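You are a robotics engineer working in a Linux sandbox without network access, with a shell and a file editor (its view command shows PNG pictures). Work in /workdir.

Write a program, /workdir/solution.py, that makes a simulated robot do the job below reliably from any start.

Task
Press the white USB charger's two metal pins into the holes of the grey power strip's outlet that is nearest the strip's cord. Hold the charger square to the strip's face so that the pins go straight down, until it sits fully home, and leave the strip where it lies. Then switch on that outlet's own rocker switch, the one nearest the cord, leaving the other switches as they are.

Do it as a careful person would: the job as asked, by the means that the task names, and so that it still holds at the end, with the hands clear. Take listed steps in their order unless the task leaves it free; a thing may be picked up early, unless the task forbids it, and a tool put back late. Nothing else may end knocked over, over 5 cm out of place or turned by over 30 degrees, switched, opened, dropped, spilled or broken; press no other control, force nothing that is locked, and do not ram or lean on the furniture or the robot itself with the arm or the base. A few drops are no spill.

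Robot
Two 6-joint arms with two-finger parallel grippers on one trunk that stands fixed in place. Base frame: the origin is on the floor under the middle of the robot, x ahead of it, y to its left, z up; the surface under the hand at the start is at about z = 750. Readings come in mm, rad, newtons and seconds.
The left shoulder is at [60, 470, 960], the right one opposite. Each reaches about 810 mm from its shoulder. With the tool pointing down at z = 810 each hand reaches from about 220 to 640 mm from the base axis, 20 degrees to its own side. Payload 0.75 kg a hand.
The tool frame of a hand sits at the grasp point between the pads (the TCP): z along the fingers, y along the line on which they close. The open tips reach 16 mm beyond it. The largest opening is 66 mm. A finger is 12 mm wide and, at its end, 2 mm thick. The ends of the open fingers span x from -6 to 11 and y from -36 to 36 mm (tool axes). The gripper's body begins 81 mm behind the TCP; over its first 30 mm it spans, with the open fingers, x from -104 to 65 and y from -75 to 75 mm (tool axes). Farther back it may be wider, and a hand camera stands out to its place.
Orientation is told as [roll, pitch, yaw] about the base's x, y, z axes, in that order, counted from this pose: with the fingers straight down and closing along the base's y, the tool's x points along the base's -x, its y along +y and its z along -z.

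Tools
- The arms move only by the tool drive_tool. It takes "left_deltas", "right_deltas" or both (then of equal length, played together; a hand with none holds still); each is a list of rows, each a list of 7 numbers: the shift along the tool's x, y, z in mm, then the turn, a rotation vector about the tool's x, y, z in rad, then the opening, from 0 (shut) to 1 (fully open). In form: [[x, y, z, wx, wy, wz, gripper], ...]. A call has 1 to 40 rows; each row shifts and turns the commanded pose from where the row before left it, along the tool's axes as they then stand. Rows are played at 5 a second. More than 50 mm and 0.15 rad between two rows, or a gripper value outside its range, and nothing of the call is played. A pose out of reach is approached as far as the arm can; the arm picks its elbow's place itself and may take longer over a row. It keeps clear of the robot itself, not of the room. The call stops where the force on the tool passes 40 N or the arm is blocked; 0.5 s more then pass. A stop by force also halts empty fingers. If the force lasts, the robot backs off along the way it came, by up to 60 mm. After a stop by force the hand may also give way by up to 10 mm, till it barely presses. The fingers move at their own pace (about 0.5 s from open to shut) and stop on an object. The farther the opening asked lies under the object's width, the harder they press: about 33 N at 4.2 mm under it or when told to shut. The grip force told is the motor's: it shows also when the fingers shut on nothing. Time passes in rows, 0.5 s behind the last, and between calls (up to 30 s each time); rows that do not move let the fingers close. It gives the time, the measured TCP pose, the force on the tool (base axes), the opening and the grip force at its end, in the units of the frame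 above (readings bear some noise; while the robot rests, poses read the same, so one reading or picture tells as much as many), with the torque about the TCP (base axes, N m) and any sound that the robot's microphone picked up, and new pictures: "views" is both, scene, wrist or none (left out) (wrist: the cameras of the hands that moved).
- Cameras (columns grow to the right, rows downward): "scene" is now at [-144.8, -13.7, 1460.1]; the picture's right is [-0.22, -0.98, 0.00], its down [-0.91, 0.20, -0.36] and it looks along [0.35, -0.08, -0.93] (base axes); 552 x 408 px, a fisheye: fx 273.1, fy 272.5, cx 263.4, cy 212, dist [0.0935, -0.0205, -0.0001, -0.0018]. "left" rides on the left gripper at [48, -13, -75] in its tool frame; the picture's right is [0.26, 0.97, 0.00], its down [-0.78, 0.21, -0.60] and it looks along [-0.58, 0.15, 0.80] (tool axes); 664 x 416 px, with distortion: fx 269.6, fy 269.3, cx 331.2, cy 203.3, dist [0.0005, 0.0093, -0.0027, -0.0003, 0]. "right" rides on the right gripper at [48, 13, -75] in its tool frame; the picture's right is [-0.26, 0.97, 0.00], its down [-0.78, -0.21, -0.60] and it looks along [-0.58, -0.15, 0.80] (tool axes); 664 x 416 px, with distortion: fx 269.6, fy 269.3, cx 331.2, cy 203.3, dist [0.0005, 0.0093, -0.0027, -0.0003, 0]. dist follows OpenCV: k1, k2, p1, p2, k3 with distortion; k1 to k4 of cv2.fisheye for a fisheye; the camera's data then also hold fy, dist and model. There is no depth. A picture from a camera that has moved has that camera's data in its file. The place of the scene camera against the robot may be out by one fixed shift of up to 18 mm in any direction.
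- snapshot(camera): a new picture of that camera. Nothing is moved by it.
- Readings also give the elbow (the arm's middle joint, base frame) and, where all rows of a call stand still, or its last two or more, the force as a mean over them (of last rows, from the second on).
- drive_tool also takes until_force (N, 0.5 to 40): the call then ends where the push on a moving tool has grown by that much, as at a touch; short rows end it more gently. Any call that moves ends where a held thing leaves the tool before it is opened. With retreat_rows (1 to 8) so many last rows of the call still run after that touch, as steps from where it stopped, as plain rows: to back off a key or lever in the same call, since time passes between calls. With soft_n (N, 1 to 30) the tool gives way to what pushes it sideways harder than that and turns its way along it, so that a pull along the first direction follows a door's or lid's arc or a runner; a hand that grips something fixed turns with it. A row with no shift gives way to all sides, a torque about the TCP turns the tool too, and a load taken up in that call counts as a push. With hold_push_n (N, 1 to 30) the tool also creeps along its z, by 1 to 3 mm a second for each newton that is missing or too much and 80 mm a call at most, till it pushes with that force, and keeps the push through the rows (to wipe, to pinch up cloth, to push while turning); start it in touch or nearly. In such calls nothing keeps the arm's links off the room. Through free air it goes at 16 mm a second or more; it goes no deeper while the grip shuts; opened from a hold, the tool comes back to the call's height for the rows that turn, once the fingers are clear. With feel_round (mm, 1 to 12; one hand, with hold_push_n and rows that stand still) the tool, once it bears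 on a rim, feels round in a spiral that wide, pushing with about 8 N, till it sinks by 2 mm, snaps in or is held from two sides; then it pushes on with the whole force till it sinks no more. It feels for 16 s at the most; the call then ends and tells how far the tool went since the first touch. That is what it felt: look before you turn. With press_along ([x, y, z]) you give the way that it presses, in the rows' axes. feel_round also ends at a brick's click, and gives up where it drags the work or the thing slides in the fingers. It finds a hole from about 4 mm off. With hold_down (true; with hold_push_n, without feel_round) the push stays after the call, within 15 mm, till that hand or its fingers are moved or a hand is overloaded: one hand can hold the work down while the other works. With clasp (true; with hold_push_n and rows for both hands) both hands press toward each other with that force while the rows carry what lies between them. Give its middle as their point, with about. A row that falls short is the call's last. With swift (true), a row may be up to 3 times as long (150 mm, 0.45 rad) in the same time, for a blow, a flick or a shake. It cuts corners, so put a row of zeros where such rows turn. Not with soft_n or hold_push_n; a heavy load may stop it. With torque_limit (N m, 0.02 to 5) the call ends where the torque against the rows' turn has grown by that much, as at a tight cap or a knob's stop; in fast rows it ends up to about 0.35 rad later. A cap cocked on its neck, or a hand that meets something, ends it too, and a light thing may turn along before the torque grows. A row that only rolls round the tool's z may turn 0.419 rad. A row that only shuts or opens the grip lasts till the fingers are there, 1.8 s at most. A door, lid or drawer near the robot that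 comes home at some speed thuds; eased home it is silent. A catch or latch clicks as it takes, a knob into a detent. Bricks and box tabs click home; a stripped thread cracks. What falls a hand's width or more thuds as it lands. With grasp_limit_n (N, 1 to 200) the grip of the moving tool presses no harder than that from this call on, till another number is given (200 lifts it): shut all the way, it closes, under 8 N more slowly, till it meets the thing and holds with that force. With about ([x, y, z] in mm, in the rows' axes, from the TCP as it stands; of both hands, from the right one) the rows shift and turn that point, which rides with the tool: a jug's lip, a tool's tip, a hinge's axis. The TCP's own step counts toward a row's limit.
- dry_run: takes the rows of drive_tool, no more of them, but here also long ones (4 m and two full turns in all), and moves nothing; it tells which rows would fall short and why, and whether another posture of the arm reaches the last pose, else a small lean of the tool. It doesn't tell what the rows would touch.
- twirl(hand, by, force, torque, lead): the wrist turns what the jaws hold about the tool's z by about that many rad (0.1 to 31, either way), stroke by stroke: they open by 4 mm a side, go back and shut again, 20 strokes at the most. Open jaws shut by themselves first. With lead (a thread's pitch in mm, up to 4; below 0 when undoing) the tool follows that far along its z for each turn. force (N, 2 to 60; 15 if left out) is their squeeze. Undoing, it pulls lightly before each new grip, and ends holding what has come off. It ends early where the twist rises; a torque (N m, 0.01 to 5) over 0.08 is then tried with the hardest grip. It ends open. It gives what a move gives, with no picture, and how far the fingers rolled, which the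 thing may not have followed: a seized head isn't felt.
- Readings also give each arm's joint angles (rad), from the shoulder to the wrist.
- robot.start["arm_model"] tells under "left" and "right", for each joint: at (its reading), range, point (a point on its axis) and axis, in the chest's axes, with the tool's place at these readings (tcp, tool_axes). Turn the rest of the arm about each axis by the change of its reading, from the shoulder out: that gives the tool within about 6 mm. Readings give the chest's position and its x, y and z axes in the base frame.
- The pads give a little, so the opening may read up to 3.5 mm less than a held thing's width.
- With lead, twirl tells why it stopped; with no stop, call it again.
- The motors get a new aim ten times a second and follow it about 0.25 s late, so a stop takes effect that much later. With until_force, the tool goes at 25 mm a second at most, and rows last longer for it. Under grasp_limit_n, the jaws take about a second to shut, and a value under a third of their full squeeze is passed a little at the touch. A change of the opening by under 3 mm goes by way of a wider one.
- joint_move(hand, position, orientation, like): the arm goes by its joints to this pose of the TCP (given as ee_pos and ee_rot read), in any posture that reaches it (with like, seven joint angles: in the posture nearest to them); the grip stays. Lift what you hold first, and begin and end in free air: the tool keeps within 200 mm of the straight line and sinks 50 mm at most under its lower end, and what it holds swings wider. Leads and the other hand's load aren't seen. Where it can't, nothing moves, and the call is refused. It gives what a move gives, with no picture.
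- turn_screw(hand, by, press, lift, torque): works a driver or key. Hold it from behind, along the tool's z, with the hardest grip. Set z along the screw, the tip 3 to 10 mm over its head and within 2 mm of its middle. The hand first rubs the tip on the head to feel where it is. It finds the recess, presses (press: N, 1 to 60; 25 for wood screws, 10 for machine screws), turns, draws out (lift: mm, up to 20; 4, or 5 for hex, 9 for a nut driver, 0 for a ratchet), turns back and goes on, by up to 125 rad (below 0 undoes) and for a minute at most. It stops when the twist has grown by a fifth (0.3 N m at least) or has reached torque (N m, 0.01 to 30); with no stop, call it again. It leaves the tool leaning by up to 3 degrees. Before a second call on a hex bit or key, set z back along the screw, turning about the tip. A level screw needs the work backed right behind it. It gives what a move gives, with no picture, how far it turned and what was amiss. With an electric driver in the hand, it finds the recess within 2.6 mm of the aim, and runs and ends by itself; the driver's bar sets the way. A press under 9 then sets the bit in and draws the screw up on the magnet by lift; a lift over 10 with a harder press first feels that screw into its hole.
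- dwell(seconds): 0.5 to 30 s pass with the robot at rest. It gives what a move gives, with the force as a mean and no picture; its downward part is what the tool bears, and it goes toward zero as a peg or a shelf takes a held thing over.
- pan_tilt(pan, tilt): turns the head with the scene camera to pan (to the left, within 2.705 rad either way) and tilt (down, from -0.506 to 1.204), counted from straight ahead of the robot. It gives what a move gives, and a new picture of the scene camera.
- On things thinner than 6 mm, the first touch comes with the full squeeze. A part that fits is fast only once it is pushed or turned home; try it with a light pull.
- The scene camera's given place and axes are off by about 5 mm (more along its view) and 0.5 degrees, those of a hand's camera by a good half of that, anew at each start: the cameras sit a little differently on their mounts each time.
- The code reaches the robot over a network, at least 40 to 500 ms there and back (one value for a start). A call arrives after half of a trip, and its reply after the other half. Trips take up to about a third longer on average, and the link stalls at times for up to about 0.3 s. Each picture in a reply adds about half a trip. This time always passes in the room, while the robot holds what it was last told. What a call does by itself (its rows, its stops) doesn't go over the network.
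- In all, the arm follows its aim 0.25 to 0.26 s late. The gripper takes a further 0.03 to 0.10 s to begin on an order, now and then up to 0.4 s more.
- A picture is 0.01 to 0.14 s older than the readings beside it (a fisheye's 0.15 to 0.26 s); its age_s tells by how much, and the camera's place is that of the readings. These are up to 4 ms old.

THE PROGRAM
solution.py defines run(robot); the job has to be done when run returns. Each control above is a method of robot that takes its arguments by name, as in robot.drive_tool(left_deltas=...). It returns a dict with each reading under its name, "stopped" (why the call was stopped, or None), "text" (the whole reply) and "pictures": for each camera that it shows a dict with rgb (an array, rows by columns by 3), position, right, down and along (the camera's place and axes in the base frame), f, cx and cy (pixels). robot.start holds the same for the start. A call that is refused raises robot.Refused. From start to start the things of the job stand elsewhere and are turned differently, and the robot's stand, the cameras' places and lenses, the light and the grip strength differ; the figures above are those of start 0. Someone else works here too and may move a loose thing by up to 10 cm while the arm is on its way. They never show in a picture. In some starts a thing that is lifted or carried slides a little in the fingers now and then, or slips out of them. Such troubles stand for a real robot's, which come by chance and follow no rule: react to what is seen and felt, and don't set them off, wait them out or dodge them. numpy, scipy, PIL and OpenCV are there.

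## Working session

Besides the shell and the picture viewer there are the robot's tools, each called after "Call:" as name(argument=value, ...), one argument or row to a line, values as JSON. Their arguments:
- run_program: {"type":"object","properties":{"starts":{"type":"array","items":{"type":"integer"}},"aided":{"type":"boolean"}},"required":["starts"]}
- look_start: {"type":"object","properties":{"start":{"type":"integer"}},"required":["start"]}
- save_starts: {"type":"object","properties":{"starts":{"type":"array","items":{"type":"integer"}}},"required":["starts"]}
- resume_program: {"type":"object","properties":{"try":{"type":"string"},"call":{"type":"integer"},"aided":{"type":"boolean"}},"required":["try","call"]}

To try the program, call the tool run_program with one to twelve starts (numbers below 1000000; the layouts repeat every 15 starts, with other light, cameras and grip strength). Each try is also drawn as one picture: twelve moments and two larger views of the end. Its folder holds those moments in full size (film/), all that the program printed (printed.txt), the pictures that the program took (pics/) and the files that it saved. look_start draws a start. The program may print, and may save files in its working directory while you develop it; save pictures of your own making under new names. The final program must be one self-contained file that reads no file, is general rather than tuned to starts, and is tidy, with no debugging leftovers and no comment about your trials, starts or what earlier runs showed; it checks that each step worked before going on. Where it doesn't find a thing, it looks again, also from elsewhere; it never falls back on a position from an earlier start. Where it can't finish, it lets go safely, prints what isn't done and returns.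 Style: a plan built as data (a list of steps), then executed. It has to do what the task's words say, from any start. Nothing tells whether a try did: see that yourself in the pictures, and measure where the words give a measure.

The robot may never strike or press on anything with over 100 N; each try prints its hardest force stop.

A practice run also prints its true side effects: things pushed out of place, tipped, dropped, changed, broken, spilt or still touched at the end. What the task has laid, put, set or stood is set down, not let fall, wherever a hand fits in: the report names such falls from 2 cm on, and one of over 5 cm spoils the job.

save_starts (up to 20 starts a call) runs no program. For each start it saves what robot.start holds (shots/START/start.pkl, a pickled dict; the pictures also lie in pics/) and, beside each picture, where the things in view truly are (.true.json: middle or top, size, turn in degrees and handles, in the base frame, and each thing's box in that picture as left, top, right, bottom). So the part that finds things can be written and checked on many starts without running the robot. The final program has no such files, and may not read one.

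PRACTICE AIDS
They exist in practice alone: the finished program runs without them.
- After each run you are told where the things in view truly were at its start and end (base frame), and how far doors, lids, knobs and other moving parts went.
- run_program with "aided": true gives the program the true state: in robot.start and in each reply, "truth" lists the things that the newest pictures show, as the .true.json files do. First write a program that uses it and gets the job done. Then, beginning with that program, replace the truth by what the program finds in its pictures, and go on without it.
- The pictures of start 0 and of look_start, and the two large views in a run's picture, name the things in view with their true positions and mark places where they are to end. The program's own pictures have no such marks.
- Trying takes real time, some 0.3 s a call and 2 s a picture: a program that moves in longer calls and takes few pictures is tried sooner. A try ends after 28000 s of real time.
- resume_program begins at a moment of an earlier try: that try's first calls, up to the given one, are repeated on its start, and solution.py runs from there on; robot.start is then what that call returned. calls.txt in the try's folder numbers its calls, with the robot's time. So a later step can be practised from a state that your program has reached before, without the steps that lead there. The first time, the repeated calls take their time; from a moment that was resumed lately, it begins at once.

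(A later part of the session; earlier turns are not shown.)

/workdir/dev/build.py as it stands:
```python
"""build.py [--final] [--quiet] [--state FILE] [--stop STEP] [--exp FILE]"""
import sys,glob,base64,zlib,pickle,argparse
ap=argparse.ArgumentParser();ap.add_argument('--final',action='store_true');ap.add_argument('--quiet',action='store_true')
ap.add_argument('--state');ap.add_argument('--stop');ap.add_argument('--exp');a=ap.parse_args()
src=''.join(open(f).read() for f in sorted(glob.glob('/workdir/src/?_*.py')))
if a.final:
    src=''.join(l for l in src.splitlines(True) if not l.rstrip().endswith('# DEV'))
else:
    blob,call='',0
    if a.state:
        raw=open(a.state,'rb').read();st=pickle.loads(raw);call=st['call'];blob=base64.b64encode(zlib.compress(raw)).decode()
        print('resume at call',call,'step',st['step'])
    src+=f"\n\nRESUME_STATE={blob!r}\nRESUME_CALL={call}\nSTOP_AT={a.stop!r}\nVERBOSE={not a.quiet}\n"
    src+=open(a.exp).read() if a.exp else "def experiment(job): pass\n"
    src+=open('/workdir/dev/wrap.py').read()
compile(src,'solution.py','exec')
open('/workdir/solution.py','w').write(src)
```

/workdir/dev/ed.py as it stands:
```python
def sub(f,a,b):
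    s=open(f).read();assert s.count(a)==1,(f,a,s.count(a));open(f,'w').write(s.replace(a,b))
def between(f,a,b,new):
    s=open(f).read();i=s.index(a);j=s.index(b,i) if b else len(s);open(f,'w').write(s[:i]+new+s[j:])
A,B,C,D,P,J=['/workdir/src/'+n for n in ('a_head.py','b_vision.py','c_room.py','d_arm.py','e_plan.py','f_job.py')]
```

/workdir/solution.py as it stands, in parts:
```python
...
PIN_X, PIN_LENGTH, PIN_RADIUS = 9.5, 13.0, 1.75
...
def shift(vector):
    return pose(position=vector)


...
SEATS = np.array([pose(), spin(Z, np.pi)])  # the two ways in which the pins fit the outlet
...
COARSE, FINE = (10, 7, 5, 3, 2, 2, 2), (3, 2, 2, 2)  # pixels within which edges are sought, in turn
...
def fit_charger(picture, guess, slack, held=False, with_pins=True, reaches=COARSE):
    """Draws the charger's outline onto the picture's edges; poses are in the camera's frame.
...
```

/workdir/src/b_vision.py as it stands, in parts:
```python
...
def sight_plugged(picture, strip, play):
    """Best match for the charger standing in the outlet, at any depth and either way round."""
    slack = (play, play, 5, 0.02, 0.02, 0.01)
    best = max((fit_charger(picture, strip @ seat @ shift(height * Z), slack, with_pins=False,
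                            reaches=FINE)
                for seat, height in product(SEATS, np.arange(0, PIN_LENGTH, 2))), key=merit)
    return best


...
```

```bash
cd /workdir; cat src/e_plan.py; cat dev/wrap.py; cat dev/sum.py
```

```text
# ---------------------------------------------------------------- choosing grasps

Hold = namedtuple("Hold", "tool gap drawback")  # the tool's pose is told in the charger frame
Move = namedtuple("Move", "arm hold place")

LIFT = 50.0
HOVER = 25.0
SEAT_DRAWBACKS = np.array([0, 8.0])


def plug_holds():
    """Holds that lean so far that the hand can turn the pins down and its camera sees them."""
    return [Hold(shift(22 * Z) @ facing(-np.sin(lean * DEG) * Y - np.cos(lean * DEG) * Z, X),
                 2 * BODY_HALF[0] + spare, abs(lean - 49) / 15 + (26 - spare) / 10)
            for lean, spare in product((40, 45, 50, 55), (26, 14))]


def carry_holds(skews=((0, 0),), backs=(6,), spares=(26,)):
    """Holds across either pair of the body's sides; the skews turn them about the tool's x and z."""
    holds = []
    for closing, (lean, twist), back, spare in product((X, -X, Y, -Y), skews, backs, spares):
        skew = turn((lean * DEG, 0, twist * DEG))
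        drawback = np.hypot(lean, twist) / 6 + (back - 6) / 6 + (26 - spare) / 10
        if spare > 20 or lean == twist == 0:
            square = facing(spin(closing, np.arange(0, 360, 15) * DEG)[:, :3, 2], closing)
            holds += [Hold(tool, 2 * abs(closing) @ BODY_HALF + spare, drawback)
                      for tool in shift(BODY_MIDDLE) @ square @ skew @ shift(-back * Z)]
    return holds


PLUG_HOLDS = plug_holds()
PLAIN_HOLDS = carry_holds()
CARRY_HOLDS = carry_holds(list(product((0, -12, 12, -22, 22), (0, -15, 15))), (6, 12, 18), (26, 14))


def grasp_efforts(arm, room, chargers, holds):
    """The arm's effort with each hold (rows) on each resting charger (columns)."""
    tools, gaps, drawbacks = (np.array(column) for column in zip(*holds))
    rising = np.einsum("cj,hjk->hck", chargers[:, 2, :3], tools[:, :3, 1:3])
    pairs = np.argwhere((abs(rising[..., 0]) < 0.4) & (rising[..., 1] < -0.4))
    efforts = np.full((len(holds), len(chargers)), np.inf)
    for begin in range(0, len(pairs), 4000):
        h, c = pairs[begin:begin + 4000].T
        efforts[h, c] = arm.effort(room, chargers[c] @ tools[h], gaps[h], LIFT)[0] + drawbacks[h]
    return efforts


def seat_efforts(arm, room, tool):
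    """The arm's effort at the outlet for each seat, with the charger held by a tool at that pose."""
    tools = room.strip @ SEATS @ tool
    return arm.effort(room, tools, 2 * BODY_HALF[0] + 20, PIN_LENGTH + HOVER)[0] + SEAT_DRAWBACKS


def plug_efforts(arms, room, chargers, holds):
    """Effort of bringing each charger (last axis) to the outlet, by arm and hold."""
    efforts = np.full((len(arms), len(holds), len(chargers)), np.inf)
    for arm, own in zip(arms, efforts):
        seats = np.array([[seat_efforts(arm, room, hold.tool).min()] for hold in holds])
        if seats.min() < np.inf:
            own[:] = grasp_efforts(arm, room, chargers, holds) + seats
    return efforts


def free_places(room, ups, step):
    """Poses in which the charger can be laid on bare table."""
    spots = np.array(list(product(range(270, 640, step), range(-210, 330, step), [room.table])))
    spots = spots[room.distance(spots, with_table=False) > 45]
    return np.concatenate([resting(up, (spots + middle_height(up) * Z)[:, None],
                                   np.arange(0, 360, 15) * DEG).reshape(-1, 4, 4) for up in ups])


def shunning(holds, failed):
    """The holds, with more drawback for those that are like the ones that failed."""
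    tools = np.array([hold.tool for hold in holds])
    likeness = sum((np.exp(-apart(tools, hold.tool)[1] / (6 * DEG)) for hold in failed),
                   np.zeros(len(holds)))
    return [hold._replace(drawback=hold.drawback + like / 2) for hold, like in zip(holds, likeness)]


def plan_move(arms, room, charger, failed):
    """The next move: to the outlet (no place), or to a place from which that is easier."""
    plugs, carries = shunning(PLUG_HOLDS, failed), shunning(CARRY_HOLDS, failed)
    direct = plug_efforts(arms, room, charger[None], plugs)[..., 0]
    arm, hold = np.unravel_index(direct.argmin(), direct.shape)
    best, least = Move(arms[arm], plugs[hold], None), direct.min()
    for ups, step, detours in ((UPS[:1], 30, 0), (UPS, 55, 3)):
        if least < (np.inf if detours else 6):
            return best
        places = free_places(room, ups, step)
        rest = plug_efforts(arms, room, places, plugs).min(axis=(0, 1)) + 2
        if detours:
            lays = np.vstack([grasp_efforts(arm, room, places, PLAIN_HOLDS) for arm in arms])
            for _ in range(detours):
                onward = (lays + rest).min(axis=1, keepdims=True)
                rest = np.minimum(rest, (lays + onward).min(axis=0) + 5)
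        distance, angle = apart(charger, places)
        rest = rest + distance / 500 + angle / 10
        places, rest = places[rest < np.inf], rest[rest < np.inf]
        for arm in arms:
            picks = grasp_efforts(arm, room, charger[None], carries)[:, 0]
            for k in np.argsort(picks)[:20]:
                if picks[k] + rest.min(initial=np.inf) < least:
                    totals = picks[k] + grasp_efforts(arm, room, places, [carries[k]])[0] + rest
                    if totals.min() < least:
                        best, least = Move(arm, carries[k], places[totals.argmin()]), totals.min()
    if least == np.inf:
        raise Trouble("neither hand can get at the charger")
    return best


def plan_return(arm, room, hold, charger):
    """Where to lay back a charger that was taken from this pose: there, or on the table near by."""
    places = free_places(room, UPS, 40)
    if carry(charger, CHARGER_POINTS)[:, 2].min() < room.table + 5:
        places = np.concatenate([charger[None], places])
    distance, angle = apart(charger, places)
    efforts = grasp_efforts(arm, room, places, [hold])[0] + distance / 60 + angle
    if efforts.min() == np.inf:
        raise Trouble("there is no place to lay the charger back")
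    return places[efforts.argmin()]


def plan_poke(arms, room, target, normal, steepest):
    """Arm, tool pose and point of the shut fingertips with which to press on a spot of a face."""
    lean, around, roll = np.array(list(product(
        np.arange(0, steepest + 1, 10), range(0, 360, 15), range(0, 360, 30)))).T * DEG
    tools = spin(Z, around) @ spin(Y, lean) @ spin(Z, roll) @ facing(-Z, Y)
    corners = box_corners(((-6, -2, 16), (6, 2, 16)))
    weights = np.exp(-carry(tools, corners) @ normal)
    points = weights @ corners / weights.sum(axis=1, keepdims=True)
    tools = shift(target) @ tools @ shift(-points)
    efforts = np.array([arm.effort(room, shift(9 * Z) @ tools, 0.0, LIFT)[0] for arm in arms])
    efforts += (lean / (35 * DEG)) ** 2
    if body_distance(carry(inv(room.charger), target)) > 3:
        beside = body_distance(carry(inv(room.charger) @ tools, hand_points(0.0))).min(axis=1)
        efforts += np.where(beside > 4, 10 / np.maximum(beside - 2, 2), np.inf)
    arm, k = np.unravel_index(efforts.argmin(), efforts.shape)
    if efforts[arm, k] == np.inf:
        raise Trouble("neither hand can press there")
    dbg("poke", arms[arm].name, efforts[arm, k], "lean", lean[k] / DEG, (inv(room.strip) @ tools[k])[:3, [0, 2]].T.ravel(), points[k])  # DEV
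    return arms[arm], tools[k], points[k]




# ================================================================ practice-only wrapper
import pickle, base64, zlib, io, traceback, time as _time
np.set_printoptions(precision=2, suppress=True, linewidth=220)
_LOG, _TEXT, _SHOWN = [], [], [0]
_CALLS = [RESUME_CALL]


def dbg(*args, quiet=False, show=None):
    text = f"[{_CALLS[0]}] " + " ".join(f"{a:.2f}" if isinstance(a, (float, np.floating)) else str(a) for a in args)
    _TEXT.append(text)
    if not quiet and VERBOSE:
        print(text)
    if show is not None:
        picture, charger, strip = (*show, None)[:3]
        k = 2
        im = cv2.resize(np.clip(picture.rgb * 1.3, 0, 255).astype(np.uint8)[..., ::-1], None, fx=k, fy=k, interpolation=cv2.INTER_CUBIC)
        def dots(px, colour, r=1):
            for p in px:
                cv2.circle(im, tuple(int(v) for v in ((p + .5) * k - .5) * 8), r * 6, colour, -1, cv2.LINE_AA, 3)
        if charger is not None:
            dots(picture.project(carry(charger, outline(picture, charger, True)[0][::2])), (0, 255, 0))
        if strip is not None:
            dots(picture.project(carry(strip, HOLES)), (0, 0, 255), 2)
        cv2.imwrite(f"seen_{_CALLS[0]:03d}.jpg", im)


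class _Robot:
    def __init__(self, robot):
        self._robot, self.start, self.Refused = robot, robot.start, robot.Refused
        _LOG.append((RESUME_CALL, "start", {}, dict(robot.start)))

    def __getattr__(self, name):
        def call(**kw):
            _CALLS[0] += 1
            reply = getattr(self._robot, name)(**kw)
            _LOG.append((_CALLS[0], name, kw, dict(reply)))
            return reply
        return call


def _plain(x):
    if isinstance(x, Arm):
        return ("ARM", x.name)
    if isinstance(x, tuple) and hasattr(x, "_fields"):
        return ("NT", type(x).__name__, [_plain(v) for v in x])
    if isinstance(x, list):
    return x


def _unplain(x, job):
    if isinstance(x, tuple) and len(x) and isinstance(x[0], str):
        if x[0] == "ARM":
            return job.arms[x[1] == "right"]
        if x[0] == "NT":
            return globals()[x[1]](*[_unplain(v, job) for v in x[2]])
    if isinstance(x, list):
        return [_unplain(v, job) for v in x]
    return x


def checkpoint(job, name):
    state = dict(step=name, call=_CALLS[0], room=dict(vars(job.room)),
                 arms=[{k: v for k, v in vars(a).items() if k not in ("robot", "reply")} for a in job.arms],
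                 job={k: _plain(v) for k, v in vars(job).items() if k not in ("robot", "room", "arms")})
    pickle.dump(state, open(f"state_{_CALLS[0]:03d}.pkl", "wb"))
    dbg("==", name)
    if name == STOP_AT:
        experiment(job)
        return True


def resumed(job, robot, names):
    if not RESUME_STATE:
        return job, 0
    state = pickle.loads(zlib.decompress(base64.b64decode(RESUME_STATE)))
    vars(job.room).update(state["room"])
    for arm, own in zip(job.arms, state["arms"]):
        vars(arm).update(own)
    vars(job).update({k: _unplain(v, job) for k, v in state["job"].items()})
    if state["step"] not in names:
        experiment(job)
        return job, len(names)
    return job, names.index(state["step"])


_run = run


def run(robot):
    t = _time.process_time()
    try:
        if RESUME_STATE:
            robot.start.setdefault("pictures", {})
            for name in ("left", "right"):
                robot.start["pictures"].setdefault(name, dict(right=X, down=Y, along=Z, position=X))
        _run(_Robot(robot))
    except Exception:
        print(traceback.format_exc()[-1500:])
    finally:
        print("calls", _CALLS[0], "cpu", round(_time.process_time() - t))
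        open("debug.txt", "w").write("\n".join(_TEXT) + "\n")
        pickle.dump(_LOG, open("log.pkl", "wb"))
import sys,glob,re,pickle,numpy as np
for d in sorted(sum((glob.glob(f'/workdir/runs/{p}*') for p in sys.argv[1:]),[]),key=lambda d:(d.split('/')[-1][:3],int(d.split('start')[-1]))):
    try: L=open(d+'/debug.txt').read().split('\n')
    except Exception: print(d,'no debug');continue
    g=lambda pat:[l for l in L if re.search(pat,l)]
    f=lambda pat:[float(m[1]) for l in L for m in [re.search(pat,l)] if m]
    print(d.split('/')[-1],'misfit',f(r'misfit (\S+)'),'moves',[l.split()[2][0] for l in g(r'\] move ')],'near',min(f(r'near look (\S+)'),default=0),'grip',min(f(r'\] grip \S+ (\S+)'),default=0),'holes',min(f(r'\] outlet (\d+)'),default=0),'looks',len(g('tips')),'pokes',len(g(r'\] poke ')),'pre',f(r'before poke (\S+)'),'insp',[(m[1],m[2]) for l in L for m in [re.search(r'inspect \d+ \[.*?\] (\S+) \[.*?(\S+)\s*\]',l)] if m])
    for l in g('TROUBLE|STOPPED'): print('     ',l[:170])
    p=open(d+'/printed.txt').read()
    if 'Traceback' in p or 'Error' in p or 'Not done' in p: print(p[-600:])
```

```bash
cd /workdir; cat src/f_job.py
```

```text
# ---------------------------------------------------------------- the job

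SEARCH_PLACES = [np.array([x, y, TABLE_Z + 20.0]) for x in (420, 560, 290) for y in (0, -170, 170)]
FIRM_DEPTH = 5.0  # with its pins this deep in the outlet, the charger stands by itself


def spread_out(views, count, first):
    """So many of these joint vectors, as unlike each other as can be, in a short order."""
    chosen = [views[norm(views - first).argmin()]]
    while len(chosen) < count:
        unlike = norm((views[:, None] - chosen) * (3, 3, 3, 1, 2, 0.7)).min(axis=1)
        chosen.append(views[unlike.argmax()])
    tour = [chosen.pop(0)]
    while chosen:
        tour.append(chosen.pop(norm(np.array(chosen) - tour[-1]).argmin()))
    return tour


def square_round(place, half):
    return place + box_corners(((-half, -half, 0), (half, half, 0)))


class Job:
    """The steps of the plan, and what they have found out so far."""

    def __init__(self, robot):
        self.robot, self.room = robot, Room()
        self.arms = [Arm(robot, name) for name in ("left", "right")]
        self.arms_out = list(self.arms)
        self.calibrated = False
        self.charger = None  # pose in which it last rested
        self.grip = None  # pose of the held charger in the tool frame
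        self.move = self.seat = self.home = None
        self.failed_holds, self.misses = [], 0

    @property
    def face(self):
        return self.room.table + STRIP_HEIGHT

    def depth(self, charger):
        """How deep the pins of a charger at this pose are in the outlet's holes."""
        tips = carry(inv(self.room.strip) @ charger, PIN_TIPS)
        return -tips[:, 2].max() if norm(tips[:, :2].mean(axis=0)) < 4 else 0

    def plugged_in(self):
        return self.grip is None and self.depth(self.charger) > 1

    def is_calibrated(self):
        return self.calibrated

    # clearing the view

    def free_hand(self):
        """Leaves a held charger in the outlet if its pins are well in, else lays it back."""
        arm, hold, _ = self.move
        arm.ease()
        if self.holding() and self.depth(arm.tool @ self.grip) < FIRM_DEPTH:
            arm.rise(20)
            self.lay_down(plan_return(arm, self.room, hold, self.charger))
        else:
            self.release()

    def park(self, but=None):
        if self.grip is not None:
            self.free_hand()
        for arm in self.arms_out:
            if arm is not but:
                rest = shift((300, -450 * arm.sign, 1035)) @ facing(-Z, Y)
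                if arm.tool[2, 3] < self.face + 40:
                    arm.rise(LIFT)
                arm.travel(self.room, arm.postures(rest)[0])
                arm.follow([arm.joints])
        if but and but not in self.arms_out:
            but.drive(np.zeros((1, 6)))
            but.aim = but.joints
        self.arms_out = [but] if but else []

    def set_down_here(self):
        if self.grip is not None:
            arm = self.move.arm
            arm.press(shift((self.room.table - arm.tool[2, 3]) * Z) @ arm.tool, np.zeros(3), 1.5)
            arm.ease()
            self.release()

    def give_up(self):
        """Lets go safely and draws the hands back, as far as that can be done."""
        for action in (self.park, self.set_down_here, self.park):
            with suppress(Trouble, self.robot.Refused):
                action()

    # looking

    def scene(self):
        self.park()
        data = self.robot.pan_tilt(pan=0, tilt=1.0)["pictures"]["scene"]
        return Picture(data, camera_place(data))

    def pictures_of(self, points, elevations, distances, good=None):
        """Hand camera pictures of these points, from unlike places, by the nearer arm first.

        `good` tells which of several camera positions will do.
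        """
        arms = sorted(self.arms, key=lambda arm: norm(arm.shoulder - points.mean(axis=0)))
        taken = 0
        for farther, arm in product((0, 70), arms):
            views = arm.views(self.room, points, elevations, np.add(distances, farther))
            if good:
                views = views[good(carry(arm.tool_at(views), arm.mount[:3, 3]))]
            if len(views) and taken < 4:
                self.park(but=arm)
                arm.set_gap(FULL_GAP)
                for joints in spread_out(views, 2, np.median(views, axis=0)):
                    arm.travel(self.room, joints)
                    taken += 1
                    yield arm.look()

    def find_strip(self):
        scene, before = self.scene(), self.room.strip
        self.room.strip = None
        self.room.map_clutter(scene)
        places = spot_strips(scene, self.face - STRIP_HEIGHT / 2)[:2]
        places += [] if before is None else [carry(before, HOLES.mean(axis=0))]
        for place in places + SEARCH_PLACES:
            for picture in self.pictures_of(square_round(place, 40), (60, 75), (260, 300)):
                sighting = sight_strip(picture, self.face, before)
                if sighting is not None:
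                    strip = picture.place @ sighting.pose
                    unmoved = before is not None and apart(before, strip)[0] < 15
                    dbg("strip", sighting.holes.sum(), strip[:3, 3], unmoved, quiet=True)  # DEV
                    if sighting.holes.sum() >= (9 if unmoved else 13 if self.home is None else 12):
                        self.note_strip(strip)
                        return
        raise Trouble("the strip was not found")

    def note_strip(self, strip):
        self.room.strip = flat_pose(*strip[:2, 3], self.face, heading_of(strip))

    def calibrate_arms(self):
        records, holes = [], carry(self.room.strip, HOLES)
        for arm in self.arms_out + [arm for arm in self.arms if arm not in self.arms_out]:
            views = arm.views(self.room, holes, (40, 55, 70), (180, 225, 280))
            if len(views):
                self.park(but=arm)
                arm.set_gap(FULL_GAP)
                for joints in spread_out(views, 6, arm.joints):
                    arm.travel(self.room, joints)
                    sighting = sight_strip(arm.look(), self.face, self.room.strip)
                    if sighting is not None and sighting.holes.sum() >= 11:
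                        records.append((arm, arm.joints, sighting))
        if len(records) < 5:
            raise Trouble("the strip was seen too seldom")
        strip, misfit = calibrate(self.arms, records, self.room.strip)
        dbg("calibrated", len(records), "misfit", misfit, "strip", strip[:3, 3], heading_of(strip) / DEG)  # DEV
        for arm in self.arms: dbg(arm.name, arm.offsets / DEG, pack(inv(arm.given_mount) @ arm.mount) / (1, 1, 1, DEG, DEG, DEG), quiet=True)  # DEV
        if misfit > 6:
            for arm in self.arms:
                arm.offsets, arm.mount = np.zeros(6), arm.given_mount
            raise Trouble("the views of the strip do not agree")
        self.room.strip, self.room.table = strip, strip[2, 3] - STRIP_HEIGHT
        self.calibrated = True

    def find_charger(self):
        scene = self.scene()
        scene.place = shift(-scene_error(scene, self.room.strip)) @ scene.place
        self.room.map_clutter(scene)
        places = spot_chargers(scene, self.room.table + 19)[:3]
        if self.charger is not None:
            places.insert(0 if self.plugged_in() else 1, carry(self.charger, BODY_MIDDLE))
        for place in places + SEARCH_PLACES:
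            for picture in self.pictures_of(square_round(place, 22), (65, 78), (170, 210)):
                charger = self.charger_in(picture, place)
                if charger is not None:
                    dbg("charger", carry(charger, BODY_MIDDLE), "up", charger[2, :3], "pins", -charger[:3, 2], "scene", place)  # DEV
                    self.charger = self.room.charger = charger
                    self.room.map_clutter(scene, charger)
                    return
        raise Trouble("the charger was not found")

    def charger_in(self, picture, place):
        if norm((place - self.room.strip[:3, 3])[:2]) < 60:
            match = sight_plugged(picture, inv(picture.place) @ self.room.strip, 2.0)
            dbg("plugged?", match.body, self.depth(picture.place @ match.pose), show=(picture, match.pose))  # DEV
            if match.body > 0.8 and self.depth(picture.place @ match.pose) > 1:
                return picture.place @ match.pose
        return sight_charger(picture, place, (self.room.table, self.face))

    # carrying

    def follow_charger(self, arm):
        """Checks from near by that the charger still lies there, and refines its pose."""
        picture, up = arm.look(), self.charger[2, :3]
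        guess = inv(picture.place) @ self.charger
        match = refit_charger(picture, guess, up, resting_slack(up, 0.02, 2.0))
        dbg("near look", match.body, match.pins, pack(inv(guess) @ match.pose) / (1, 1, 1, DEG, DEG, DEG), show=(picture, match.pose))  # DEV
        distance, angle = apart(guess @ shift(BODY_MIDDLE), match.pose @ shift(BODY_MIDDLE))
        if match.body < 0.62 or distance > 12 or angle > 12 * DEG:
            raise Trouble("the charger no longer lies where it was")
        self.charger = picture.place @ match.pose

    def holding(self):
        return self.move.arm.opening == 0 and self.move.arm.gap > 2 * BODY_HALF[0] - 7

    def check_grip(self, pins_out=True):
        """Finds how the charger sits in the fingers now; gives the picture."""
        arm = self.move.arm
        picture = arm.look()
        if not self.holding():
            raise Trouble("the charger is not between the fingers")
        guess, closing = inv(arm.mount) @ self.grip, np.round(self.move.hold.tool[:3, 1])
        if pins_out:
            match = refit_charger(picture, guess, closing, (6, 6, 6, 0.2, 0.1, 0.1), held=True)
        else:
            match = fit_charger(picture, guess, (0.3, 0.3, 3, 0.005, 0.005, 0.005), held=True,
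                                with_pins=False, reaches=NEAR)
        dbg("grip", arm.gap, match.body, match.pins, pack(self.move.hold.tool @ arm.mount @ match.pose) / (1, 1, 1, DEG, DEG, DEG), show=(picture, match.pose))  # DEV
        if match.body < 0.62:
            raise Trouble("the charger can't be made out in the fingers")
        self.grip = arm.mount @ match.pose
        return picture

    def take(self):
        arm, hold, _ = self.move
        self.failed_holds.append(hold)
        self.park(but=arm)
        arm.set_gap(hold.gap)
        self.room.charger = self.charger
        arm.hover(self.room, self.charger @ hold.tool, hold.gap, LIFT)
        for height in (LIFT, 20):
            arm.glide(shift(height * Z) @ self.charger @ hold.tool, within=2)
            self.follow_charger(arm)
        arm.glide(self.charger @ hold.tool, within=1.5)
        self.grip, self.room.charger = inv(arm.tool) @ self.charger, None
        arm.set_gap(0)
        if not self.holding():
            raise Trouble("the fingers have missed the charger")
        arm.rise(25)
        self.check_grip()

    def bring_over(self, charger, rise):
        """Carries the charger to so far above this pose."""
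        arm, hold, _ = self.move
        arm.hover(self.room, charger @ hold.tool, arm.gap, rise, carry(self.grip, CHARGER_POINTS[::10]))

    def release(self):
        arm, hold, _ = self.move
        self.charger = arm.tool @ self.grip
        self.room.charger, self.grip = self.charger if self.holding() else None, None
        arm.set_gap(hold.gap)
        arm.rise(LIFT)

    def lay_down(self, place):
        arm, hold, _ = self.move
        self.bring_over(place, 30)
        with suppress(Trouble):
            self.check_grip()
        if self.holding():
            tool = place @ hold.tool
            spare = carry(tool @ self.grip, CHARGER_POINTS)[:, 2].min() - self.room.table
            arm.glide(shift((7 - spare) * Z) @ tool, within=3, tries=3)
            arm.press(shift((-2 - spare) * Z) @ tool, np.zeros(3), 1.5)
            arm.ease()
        self.release()

    def lay_handy(self):
        for _ in range(5):
            self.move = plan_move(self.arms, self.room.bare(), self.charger, self.failed_holds)
            dbg("move", self.move.arm.name, (self.charger @ self.move.hold.tool)[:3, 2], self.move.hold.gap, self.move.hold.drawback, None if self.move.place is None else (carry(self.move.place, BODY_MIDDLE), -self.move.place[:3, 2]))  # DEV
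            if self.move.place is None:
                return
            self.take()
            self.lay_down(self.move.place)
            self.find_charger()
        raise Trouble("the charger does not come to lie handy")

    # plugging in

    def check_slide(self):
        """Checks that the camera can still see pins and holes, and the arm reach the outlet."""
        arm, hold, _ = self.move
        distance, angle = apart(hold.tool, inv(self.grip))
        if distance > 4 or angle > 4 * DEG:
            eye = carry(inv(self.grip), arm.mount[:3, 3])
            dbg("slid", distance, angle / DEG, eye, seat_efforts(arm, self.room, inv(self.grip)))  # DEV
            if not 15 < eye[2] < 62 or seat_efforts(arm, self.room, inv(self.grip))[self.seat] == np.inf:
                raise Trouble("the charger has slid too far in the fingers")

    def bring_to_outlet(self):
        arm, hold, _ = self.move
        self.seat = seat_efforts(arm, self.room, hold.tool).argmin()
        self.check_slide()
        self.bring_over(self.room.strip @ SEATS[self.seat], PIN_LENGTH + HOVER)

    def sight_outlet(self, anew=False):
        """Looks at pins and holes, and notes where the charger's home is."""
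        picture = self.check_grip()
        self.check_slide()
        sighting = track_strip(picture, self.room.strip)
        if sighting is None:
            raise Trouble("the strip is not seen where it was")
        if anew:
            other = sight_strip(picture, self.face)
            if not sighting.holes[:3].any() or other and other.holes.sum() > sighting.holes.sum() + 1:
                raise Trouble("the outlet is not seen where it was")
        strip = picture.place @ sighting.pose
        dbg("outlet", sighting.holes.sum(), pack(inv(self.room.strip) @ strip) / (1, 1, 1, DEG, DEG, DEG), show=(picture, inv(self.move.arm.mount) @ self.grip, sighting.pose))  # DEV
        self.note_strip(strip)
        self.home = strip @ SEATS[self.seat] @ shift((0, 1.5, -1.5)[self.misses % 3] * Y)
        dbg("   tips", self.tips().mean(axis=0), pack(inv(self.home) @ self.move.arm.tool @ self.grip)[3:] / DEG)  # DEV

    def tips(self):
        """Where each pin's tip is, counted from the mouth of its hole."""
        return carry(inv(self.home) @ self.move.arm.tool @ self.grip, PIN_TIPS) - PIN_TIPS * (1, 1, 0)

    def tool_for(self, height):
        """The tool's pose that holds the charger square and this far above its home."""
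        return self.home @ shift(height * Z) @ inv(self.grip)

    def steer_pins(self):
        arm = self.move.arm
        self.sight_outlet()
        arm.glide(self.tool_for(PIN_LENGTH + 11), within=1.5)
        self.sight_outlet(anew=True)
        for allowed in (0.9, 1.3, 1.8, 2.5):
            for height in (7, 5):
                if self.tips()[:, 2].min() > height + 1:
                    arm.glide(self.tool_for(PIN_LENGTH + height), within=0.7, tries=1)
            arm.glide(self.tool_for(PIN_LENGTH + 3), within=0.7)
            if self.tips()[:, 2].min() < 0:
                arm.rise(8)
            self.sight_outlet()
            if norm(self.tips()[:, :2]).max() < allowed and self.tips()[:, 2].max() < 6:
                return
        raise Trouble("the pins do not come to stand over the holes")

    def push(self, least, most):
        """Presses the held charger straight down; gives the depth that its pins have reached."""
        self.move.arm.press(self.tool_for(-1), self.grip[:3, 3], most, least)
        self.check_grip(pins_out=False)
        dbg("   depth", self.tips().mean(axis=0))  # DEV
        return -self.tips()[:, 2].max()

    def set_pins(self):
        with suppress(Trouble):
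            if self.push(0, 6) > 2:
                return
        self.misses += 1
        self.move.arm.ease()
        self.move.arm.rise(20)
        raise Trouble("the pins did not find the holes")

    def press_in(self):
        depth = self.push(6, 14)
        if depth < PIN_LENGTH - 0.7:
            depth = self.push(16, 19)
        self.move.arm.ease()
        if depth < FIRM_DEPTH:
            raise Trouble("the pins do not go into the outlet")
        self.release()

    # pressing with the fingertips

    def inspect(self):
        """Looks from the rockers' side; gives the charger's height over home and the lamp's state."""
        def good(eyes):
            eyes = carry(inv(strip), eyes)
            return (eyes[:, 1] < -70) & (eyes[:, 2] < 1.6 * norm(eyes[:, :2]))

        strip = self.room.strip
        points = carry(strip, np.vstack([HOLES, LAMPS, box_corners(((-16, -26, 40), (16, 26, 40)))]))
        for picture in self.pictures_of(points, (35, 45, 55), (170, 200, 240, 280), good):
            sighting = track_strip(picture, strip)
            if sighting is not None and sighting.holes.sum() >= 9:
                match = sight_plugged(picture, sighting.pose, 0.3)
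                sitting = inv(sighting.pose) @ match.pose
                lit = lamp_lit(picture, picture.place @ sighting.pose)
                dbg("inspect", sighting.holes.sum(), pack(inv(strip) @ picture.place @ sighting.pose) / (1, 1, 1, DEG, DEG, DEG), match.body, sitting[:3, 3], lit, show=(picture, match.pose, sighting.pose))  # DEV
                if match.body > 0.7 and lit is not None:
                    self.note_strip(picture.place @ sighting.pose)
                    self.charger = self.room.charger = self.room.strip @ sitting
                    return sitting[2, 3], lit
        raise Trouble("the charger is not seen in the outlet")

    def poke(self, spot, normal, force, steepest):
        """Presses with the shut fingertips on a spot of a face, both told in the strip frame."""
        strip = self.room.strip
        arm, tool, point = plan_poke(self.arms, self.room, carry(strip, spot), strip[:3, :3] @ normal,
                                     steepest)
        self.park(but=arm)
        arm.set_gap(0)
        arm.hover(self.room, shift(9 * Z) @ tool, 0.0, LIFT)
        arm.glide(shift(25 * Z) @ tool, within=2)
        picture = arm.look()
        match = refit_charger(picture, inv(picture.place) @ self.charger, Z,
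                              (3, 3, 0.5, 0.01, 0.01, 0.02), with_pins=False)
        moved = (picture.place @ match.pose - self.charger)[:3, 3] * (1, 1, 0)
        dbg("before poke", match.body, moved, show=(picture, match.pose, inv(picture.place) @ strip))  # DEV
        if match.body < 0.55 or norm(moved) > 5:
            raise Trouble("the strip is no longer where it was")
        tool = shift(moved) @ tool
        arm.glide(shift(7 * Z) @ tool, within=1)
        arm.press(shift(-1 * Z) @ tool, point, force)
        dbg("poked", carry(inv(strip) @ arm.tool, point))  # DEV
        arm.ease()
        arm.rise(LIFT)

    def seat_fully(self):
        for allowed, force in ((1.2, 16), (1.8, 22), (2.4, None)):
            if self.inspect()[0] < allowed:
                return
            if force:
                back = carry(inv(self.room.strip) @ self.charger, (0, -3, 2 * BODY_HALF[2]))
                self.poke(back * (1, 1, 0) + 2 * BODY_HALF[2] * Z, Z, force, 30)
        raise Trouble("the charger does not go fully home")

    def switch_on(self):
        for force in (6, 10, 15):
            self.poke(ROCKER_END, spin(Y, ROCKER_TILT)[:3, 2], force, 50)
            if self.inspect()[1]:
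                return
        raise Trouble("the outlet's lamp stays dark")


# ---------------------------------------------------------------- the plan

Step = namedtuple("Step", "name action needless back_to", defaults=[None, "find the strip"])

PLAN = [
    Step("find the strip", Job.find_strip),
    Step("calibrate the arms", Job.calibrate_arms, Job.is_calibrated),
    Step("find the charger", Job.find_charger),
    Step("lay the charger handy", Job.lay_handy, Job.plugged_in),
    Step("take the charger", Job.take, Job.plugged_in),
    Step("bring it to the outlet", Job.bring_to_outlet, Job.plugged_in),
    Step("steer the pins over the holes", Job.steer_pins, Job.plugged_in),
    Step("set the pins into the holes", Job.set_pins, Job.plugged_in, "steer the pins over the holes"),
    Step("press the charger in", Job.press_in, Job.plugged_in),
    Step("see that it sits fully home", Job.seat_fully),
    Step("switch the outlet on", Job.switch_on),
    Step("withdraw the hands", Job.park, back_to="withdraw the hands"),
]
MOST_TROUBLES = 14


def run(robot):
    job = Job(robot)
    names, at, troubles = [step.name for step in PLAN], 0, 0
    job, at = resumed(job, robot, names)  # DEV
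    while at < len(PLAN):
        step = PLAN[at]
        if checkpoint(job, step.name): return  # DEV
        try:
            if not (step.needless and step.needless(job)):
                step.action(job)
            at += 1
        except (Trouble, robot.Refused) as trouble:
            print(f"{step.name}: {trouble}")
            dbg("TROUBLE", trouble, quiet=True)  # DEV
            troubles += 1
            if troubles == MOST_TROUBLES:
                job.give_up()
                print("Not done:", "; ".join(names[at:]))
                return
            at = names.index(step.back_to)
```

```bash
cd /workdir; python3 - <<'E'
exec(open('dev/ed.py').read())
sub(B,'''    best = max((fit_charger(picture, strip @ seat @ shift(height * Z), slack, with_pins=False,
                            reaches=FINE)
                for seat, height in product(SEATS, np.arange(0, PIN_LENGTH, 2))), key=merit)
    return best
''','''    return max((fit_charger(picture, strip @ seat @ shift(height * Z), slack, with_pins=False,
                            reaches=FINE)
                for seat, height in product(SEATS, np.arange(0, PIN_LENGTH, 2))), key=merit)
''')
E
python3 dev/build.py --quiet; python3 -m pyflakes solution.py 2>&1 | head
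```

```text
python3.13: No module named pyflakes
```

Call:
run_program(
  starts=[16,17,26],
  aided=true,
)

```text
start 16: the program ran to its end; ended at 347 s after 151 calls; force stops 0; side effects: none; picture: runs/013_start16/film.png
truly, at the start (base frame, mm): USB charger middle [362.0, -120.0, 769.0], turned 85.0 degrees; power strip middle [416.0, -54.0, 766.0], turned 88.0 degrees; fifth outlet switch middle [337.0, -69.0, 784.0], turned to -11.0 degrees (shut -11.0, open 11.0); blue marker pen middle [547.0, -238.0, 822.0], turned -57.0 degrees; sealer outlet switch middle [380.0, -71.0, 784.0], turned to 11.0 degrees (shut -11.0, open 11.0); third outlet switch middle [423.0, -72.0, 784.0], turned to -11.0 degrees (shut -11.0, open 11.0); mesh pen holder middle [520.0, -266.0, 796.0], turned -86.0 degrees; blue marker cap middle [547.0, -254.0, 768.0], turned -57.0 degrees; first outlet switch middle [509.0, -75.0, 784.0], turned to 11.0 degrees (shut -11.0, open 11.0); sticky label middle [419.0, -263.0, 752.0], turned -59.0 degrees; backing paper middle [419.0, -263.0, 750.0], turned -59.0 degrees; pillow biscuit middle [390.0, -484.0, 767.0], turned 23.0 degrees; chocolate tart middle [403.0, -482.0, 756.0], turned -72.0 degrees; pillow biscuit middle [437.0, -496.0, 755.0], turned -52.0 degrees; biscuit bag middle [457.0, -499.0, 755.0]; pillow biscuit middle [421.0, -505.0, 755.0], turned -2.0 degrees
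truly, at the end (base frame, mm): USB charger middle [336.0, -38.0, 797.0], turned 88.0 degrees; power strip middle [415.0, -53.0, 766.0], turned 88.0 degrees; pillow biscuit middle [390.0, -484.0, 767.0], turned 23.0 degrees; pillow biscuit middle [359.0, -479.0, 755.0], turned -69.0 degrees; pillow biscuit middle [384.0, -506.0, 765.0], turned 32.0 degrees; pillow biscuit middle [377.0, -485.0, 755.0], turned 16.0 degrees; pillow biscuit middle [382.0, -500.0, 755.0], turned 27.0 degrees; pillow biscuit middle [384.0, -517.0, 755.0], turned -3.0 degrees; chocolate tart middle [403.0, -482.0, 756.0], turned -72.0 degrees; chocolate tart middle [410.0, -532.0, 766.0], turned -33.0 degrees; pillow biscuit middle [404.0, -510.0, 755.0], turned 20.0 degrees; pillow biscuit middle [399.0, -536.0, 755.0], turned -68.0 degrees; pillow biscuit middle [421.0, -505.0, 755.0], turned -2.0 degrees; pillow biscuit middle [393.0, -556.0, 755.0], turned -102.0 degrees; pillow biscuit middle [437.0, -496.0, 755.0], turned -52.0 degrees; pillow biscuit middle [434.0, -520.0, 755.0], turned -60.0 degrees
truly, parts that move: fifth outlet switch turns from -11 (shut) to 11 (open) degrees: -11 at the start, -11 to 11 on the way, 11 at the end; sealer outlet switch turns from -11 (shut) to 11 (open) degrees: 11 at the start, 11 to 11 on the way, 11 at the end; third outlet switch turns from -11 (shut) to 11 (open) degrees: -11 at the start, -11 to -11 on the way, -11 at the end; first outlet switch turns from -11 (shut) to 11 (open) degrees: 11 at the start, 11 to 11 on the way, 11 at the end; second outlet switch turns from -11 (shut) to 11 (open) degrees: 11 at the start, 11 to 11 on the way, 11 at the end; sealer arm turns from 0 (shut) to 70 (open) degrees: -0 at the start, -0 to -0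 on the way, -0 at the end
calls 151 cpu 32

start 17: the program ran to its end; ended at 336 s after 139 calls; force stops 0; side effects: none; picture: runs/013_start17/film.png
truly, at the start (base frame, mm): USB charger middle [377.0, -33.0, 769.0], turned 38.0 degrees; power strip middle [460.0, 79.0, 766.0], turned 69.0 degrees; fifth outlet switch middle [380.0, 90.0, 784.0], turned to -11.0 degrees (shut -11.0, open 11.0); blue marker pen middle [547.0, -188.0, 822.0], turned -57.0 degrees; sticky label middle [419.0, -213.0, 752.0], turned -59.0 degrees; backing paper middle [419.0, -213.0, 750.0], turned -59.0 degrees; sealer outlet switch middle [420.0, 75.0, 784.0], turned to 11.0 degrees (shut -11.0, open 11.0); mesh pen holder middle [520.0, -216.0, 796.0], turned -86.0 degrees; third outlet switch middle [460.0, 60.0, 784.0], turned to -11.0 degrees (shut -11.0, open 11.0); second outlet switch middle [500.0, 44.0, 784.0], turned to 11.0 degrees (shut -11.0, open 11.0); blue marker cap middle [547.0, -204.0, 768.0], turned -57.0 degrees; mix label middle [535.0, 320.0, 750.0], turned -78.0 degrees; backing paper middle [535.0, 320.0, 750.0], turned -78.0 degrees; tart label middle [585.0, 335.0, 750.0], turned -98.0 degrees; backing paper middle [585.0, 335.0, 750.0], turned -98.0 degrees; pillow biscuit middle [359.0, -429.0, 755.0], turned -69.0 degrees
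truly, at the end (base frame, mm): USB charger middle [391.0, 118.0, 796.0], turned 69.0 degrees; power strip middle [460.0, 79.0, 766.0], turned 69.0 degrees; fifth outlet switch middle [380.0, 90.0, 784.0], turned to 11.0 degrees (shut -11.0, open 11.0); pillow biscuit middle [384.0, -456.0, 765.0], turned 32.0 degrees; pillow biscuit middle [390.0, -434.0, 767.0], turned 23.0 degrees; pillow biscuit middle [359.0, -429.0, 755.0], turned -69.0 degrees; pillow biscuit middle [377.0, -435.0, 755.0], turned 16.0 degrees; pillow biscuit middle [382.0, -450.0, 755.0], turned 27.0 degrees; pillow biscuit middle [384.0, -467.0, 755.0], turned -3.0 degrees; chocolate tart middle [410.0, -482.0, 766.0], turned -33.0 degrees; pillow biscuit middle [399.0, -486.0, 755.0], turned -68.0 degrees; chocolate tart middle [404.0, -432.0, 756.0], turned -72.0 degrees; pillow biscuit middle [404.0, -460.0, 755.0], turned 20.0 degrees; pillow biscuit middle [394.0, -506.0, 755.0], turned -102.0 degrees; pillow biscuit middle [421.0, -455.0, 755.0], turned -2.0 degrees; pillow biscuit middle [434.0, -470.0, 755.0], turned -60.0 degrees
truly, parts that move: fifth outlet switch turns from -11 (shut) to 11 (open) degrees: -11 at the start, -11 to 11 on the way, 11 at the end; sealer outlet switch turns from -11 (shut) to 11 (open) degrees: 11 at the start, 11 to 11 on the way, 11 at the end; third outlet switch turns from -11 (shut) to 11 (open) degrees: -11 at the start, -11 to -11 on the way, -11 at the end; second outlet switch turns from -11 (shut) to 11 (open) degrees: 11 at the start, 11 to 11 on the way, 11 at the end; first outlet switch turns from -11 (shut) to 11 (open) degrees: 11 at the start, 11 to 11 on the way, 11 at the end; kitchen scale tare button slides from 0 (shut) to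 2 (open) mm: -0 at the start, -0 to -0 on the way, -0 at the end
calls 139 cpu 36

start 26: the program ran to its end; ended at 525 s after 237 calls; force stops 0; side effects: none; picture: runs/013_start26/film.png
truly, at the start (base frame, mm): USB charger middle [359.0, -135.0, 769.0], turned 178.0 degrees; power strip middle [522.0, -51.0, 766.0], turned 85.0 degrees; fifth outlet switch middle [441.0, -62.0, 784.0], turned to -11.0 degrees (shut -11.0, open 11.0); sticky label middle [469.0, -263.0, 752.0], turned -59.0 degrees; backing paper middle [469.0, -263.0, 750.0], turned -59.0 degrees; blue marker pen middle [597.0, -238.0, 822.0], turned -57.0 degrees; mesh pen holder middle [570.0, -266.0, 796.0], turned -86.0 degrees; sealer outlet switch middle [485.0, -66.0, 784.0], turned to 11.0 degrees (shut -11.0, open 11.0); third outlet switch middle [527.0, -70.0, 784.0], turned to -11.0 degrees (shut -11.0, open 11.0); blue marker cap middle [597.0, -254.0, 768.0], turned -57.0 degrees; pillow biscuit middle [409.0, -479.0, 755.0], turned -69.0 degrees; pillow biscuit middle [440.0, -484.0, 767.0], turned 23.0 degrees; pillow biscuit middle [427.0, -485.0, 755.0], turned 16.0 degrees; second outlet switch middle [570.0, -74.0, 784.0], turned to 11.0 degrees (shut -11.0, open 11.0); chocolate tart middle [453.0, -482.0, 756.0], turned -72.0 degrees; pillow biscuit middle [434.0, -506.0, 765.0], turned 32.0 degrees
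truly, at the end (base frame, mm): USB charger middle [444.0, -32.0, 797.0], turned 85.0 degrees; power strip middle [522.0, -52.0, 766.0], turned 85.0 degrees; pillow biscuit middle [409.0, -479.0, 755.0], turned -69.0 degrees; pillow biscuit middle [440.0, -484.0, 767.0], turned 23.0 degrees; pillow biscuit middle [434.0, -506.0, 765.0], turned 32.0 degrees; pillow biscuit middle [427.0, -485.0, 755.0], turned 16.0 degrees; pillow biscuit middle [432.0, -500.0, 755.0], turned 27.0 degrees; pillow biscuit middle [434.0, -517.0, 755.0], turned -3.0 degrees; chocolate tart middle [453.0, -482.0, 756.0], turned -72.0 degrees; chocolate tart middle [460.0, -532.0, 766.0], turned -33.0 degrees; pillow biscuit middle [454.0, -510.0, 755.0], turned 20.0 degrees; pillow biscuit middle [449.0, -536.0, 755.0], turned -68.0 degrees; pillow biscuit middle [443.0, -556.0, 755.0], turned -102.0 degrees; pillow biscuit middle [471.0, -505.0, 755.0], turned -2.0 degrees; pillow biscuit middle [487.0, -496.0, 755.0], turned -52.0 degrees; pillow biscuit middle [484.0, -520.0, 755.0], turned -60.0 degrees
truly, parts that move: fifth outlet switch turns from -11 (shut) to 11 (open) degrees: -11 at the start, -11 to 11 on the way, 11 at the end; sealer outlet switch turns from -11 (shut) to 11 (open) degrees: 11 at the start, 11 to 11 on the way, 11 at the end; third outlet switch turns from -11 (shut) to 11 (open) degrees: -11 at the start, -11 to -11 on the way, -11 at the end; second outlet switch turns from -11 (shut) to 11 (open) degrees: 11 at the start, 11 to 11 on the way, 11 at the end; first outlet switch turns from -11 (shut) to 11 (open) degrees: 11 at the start, 11 to 11 on the way, 11 at the end
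steer the pins over the holes: the pins do not come to stand over the holes
calls 237 cpu 48
```

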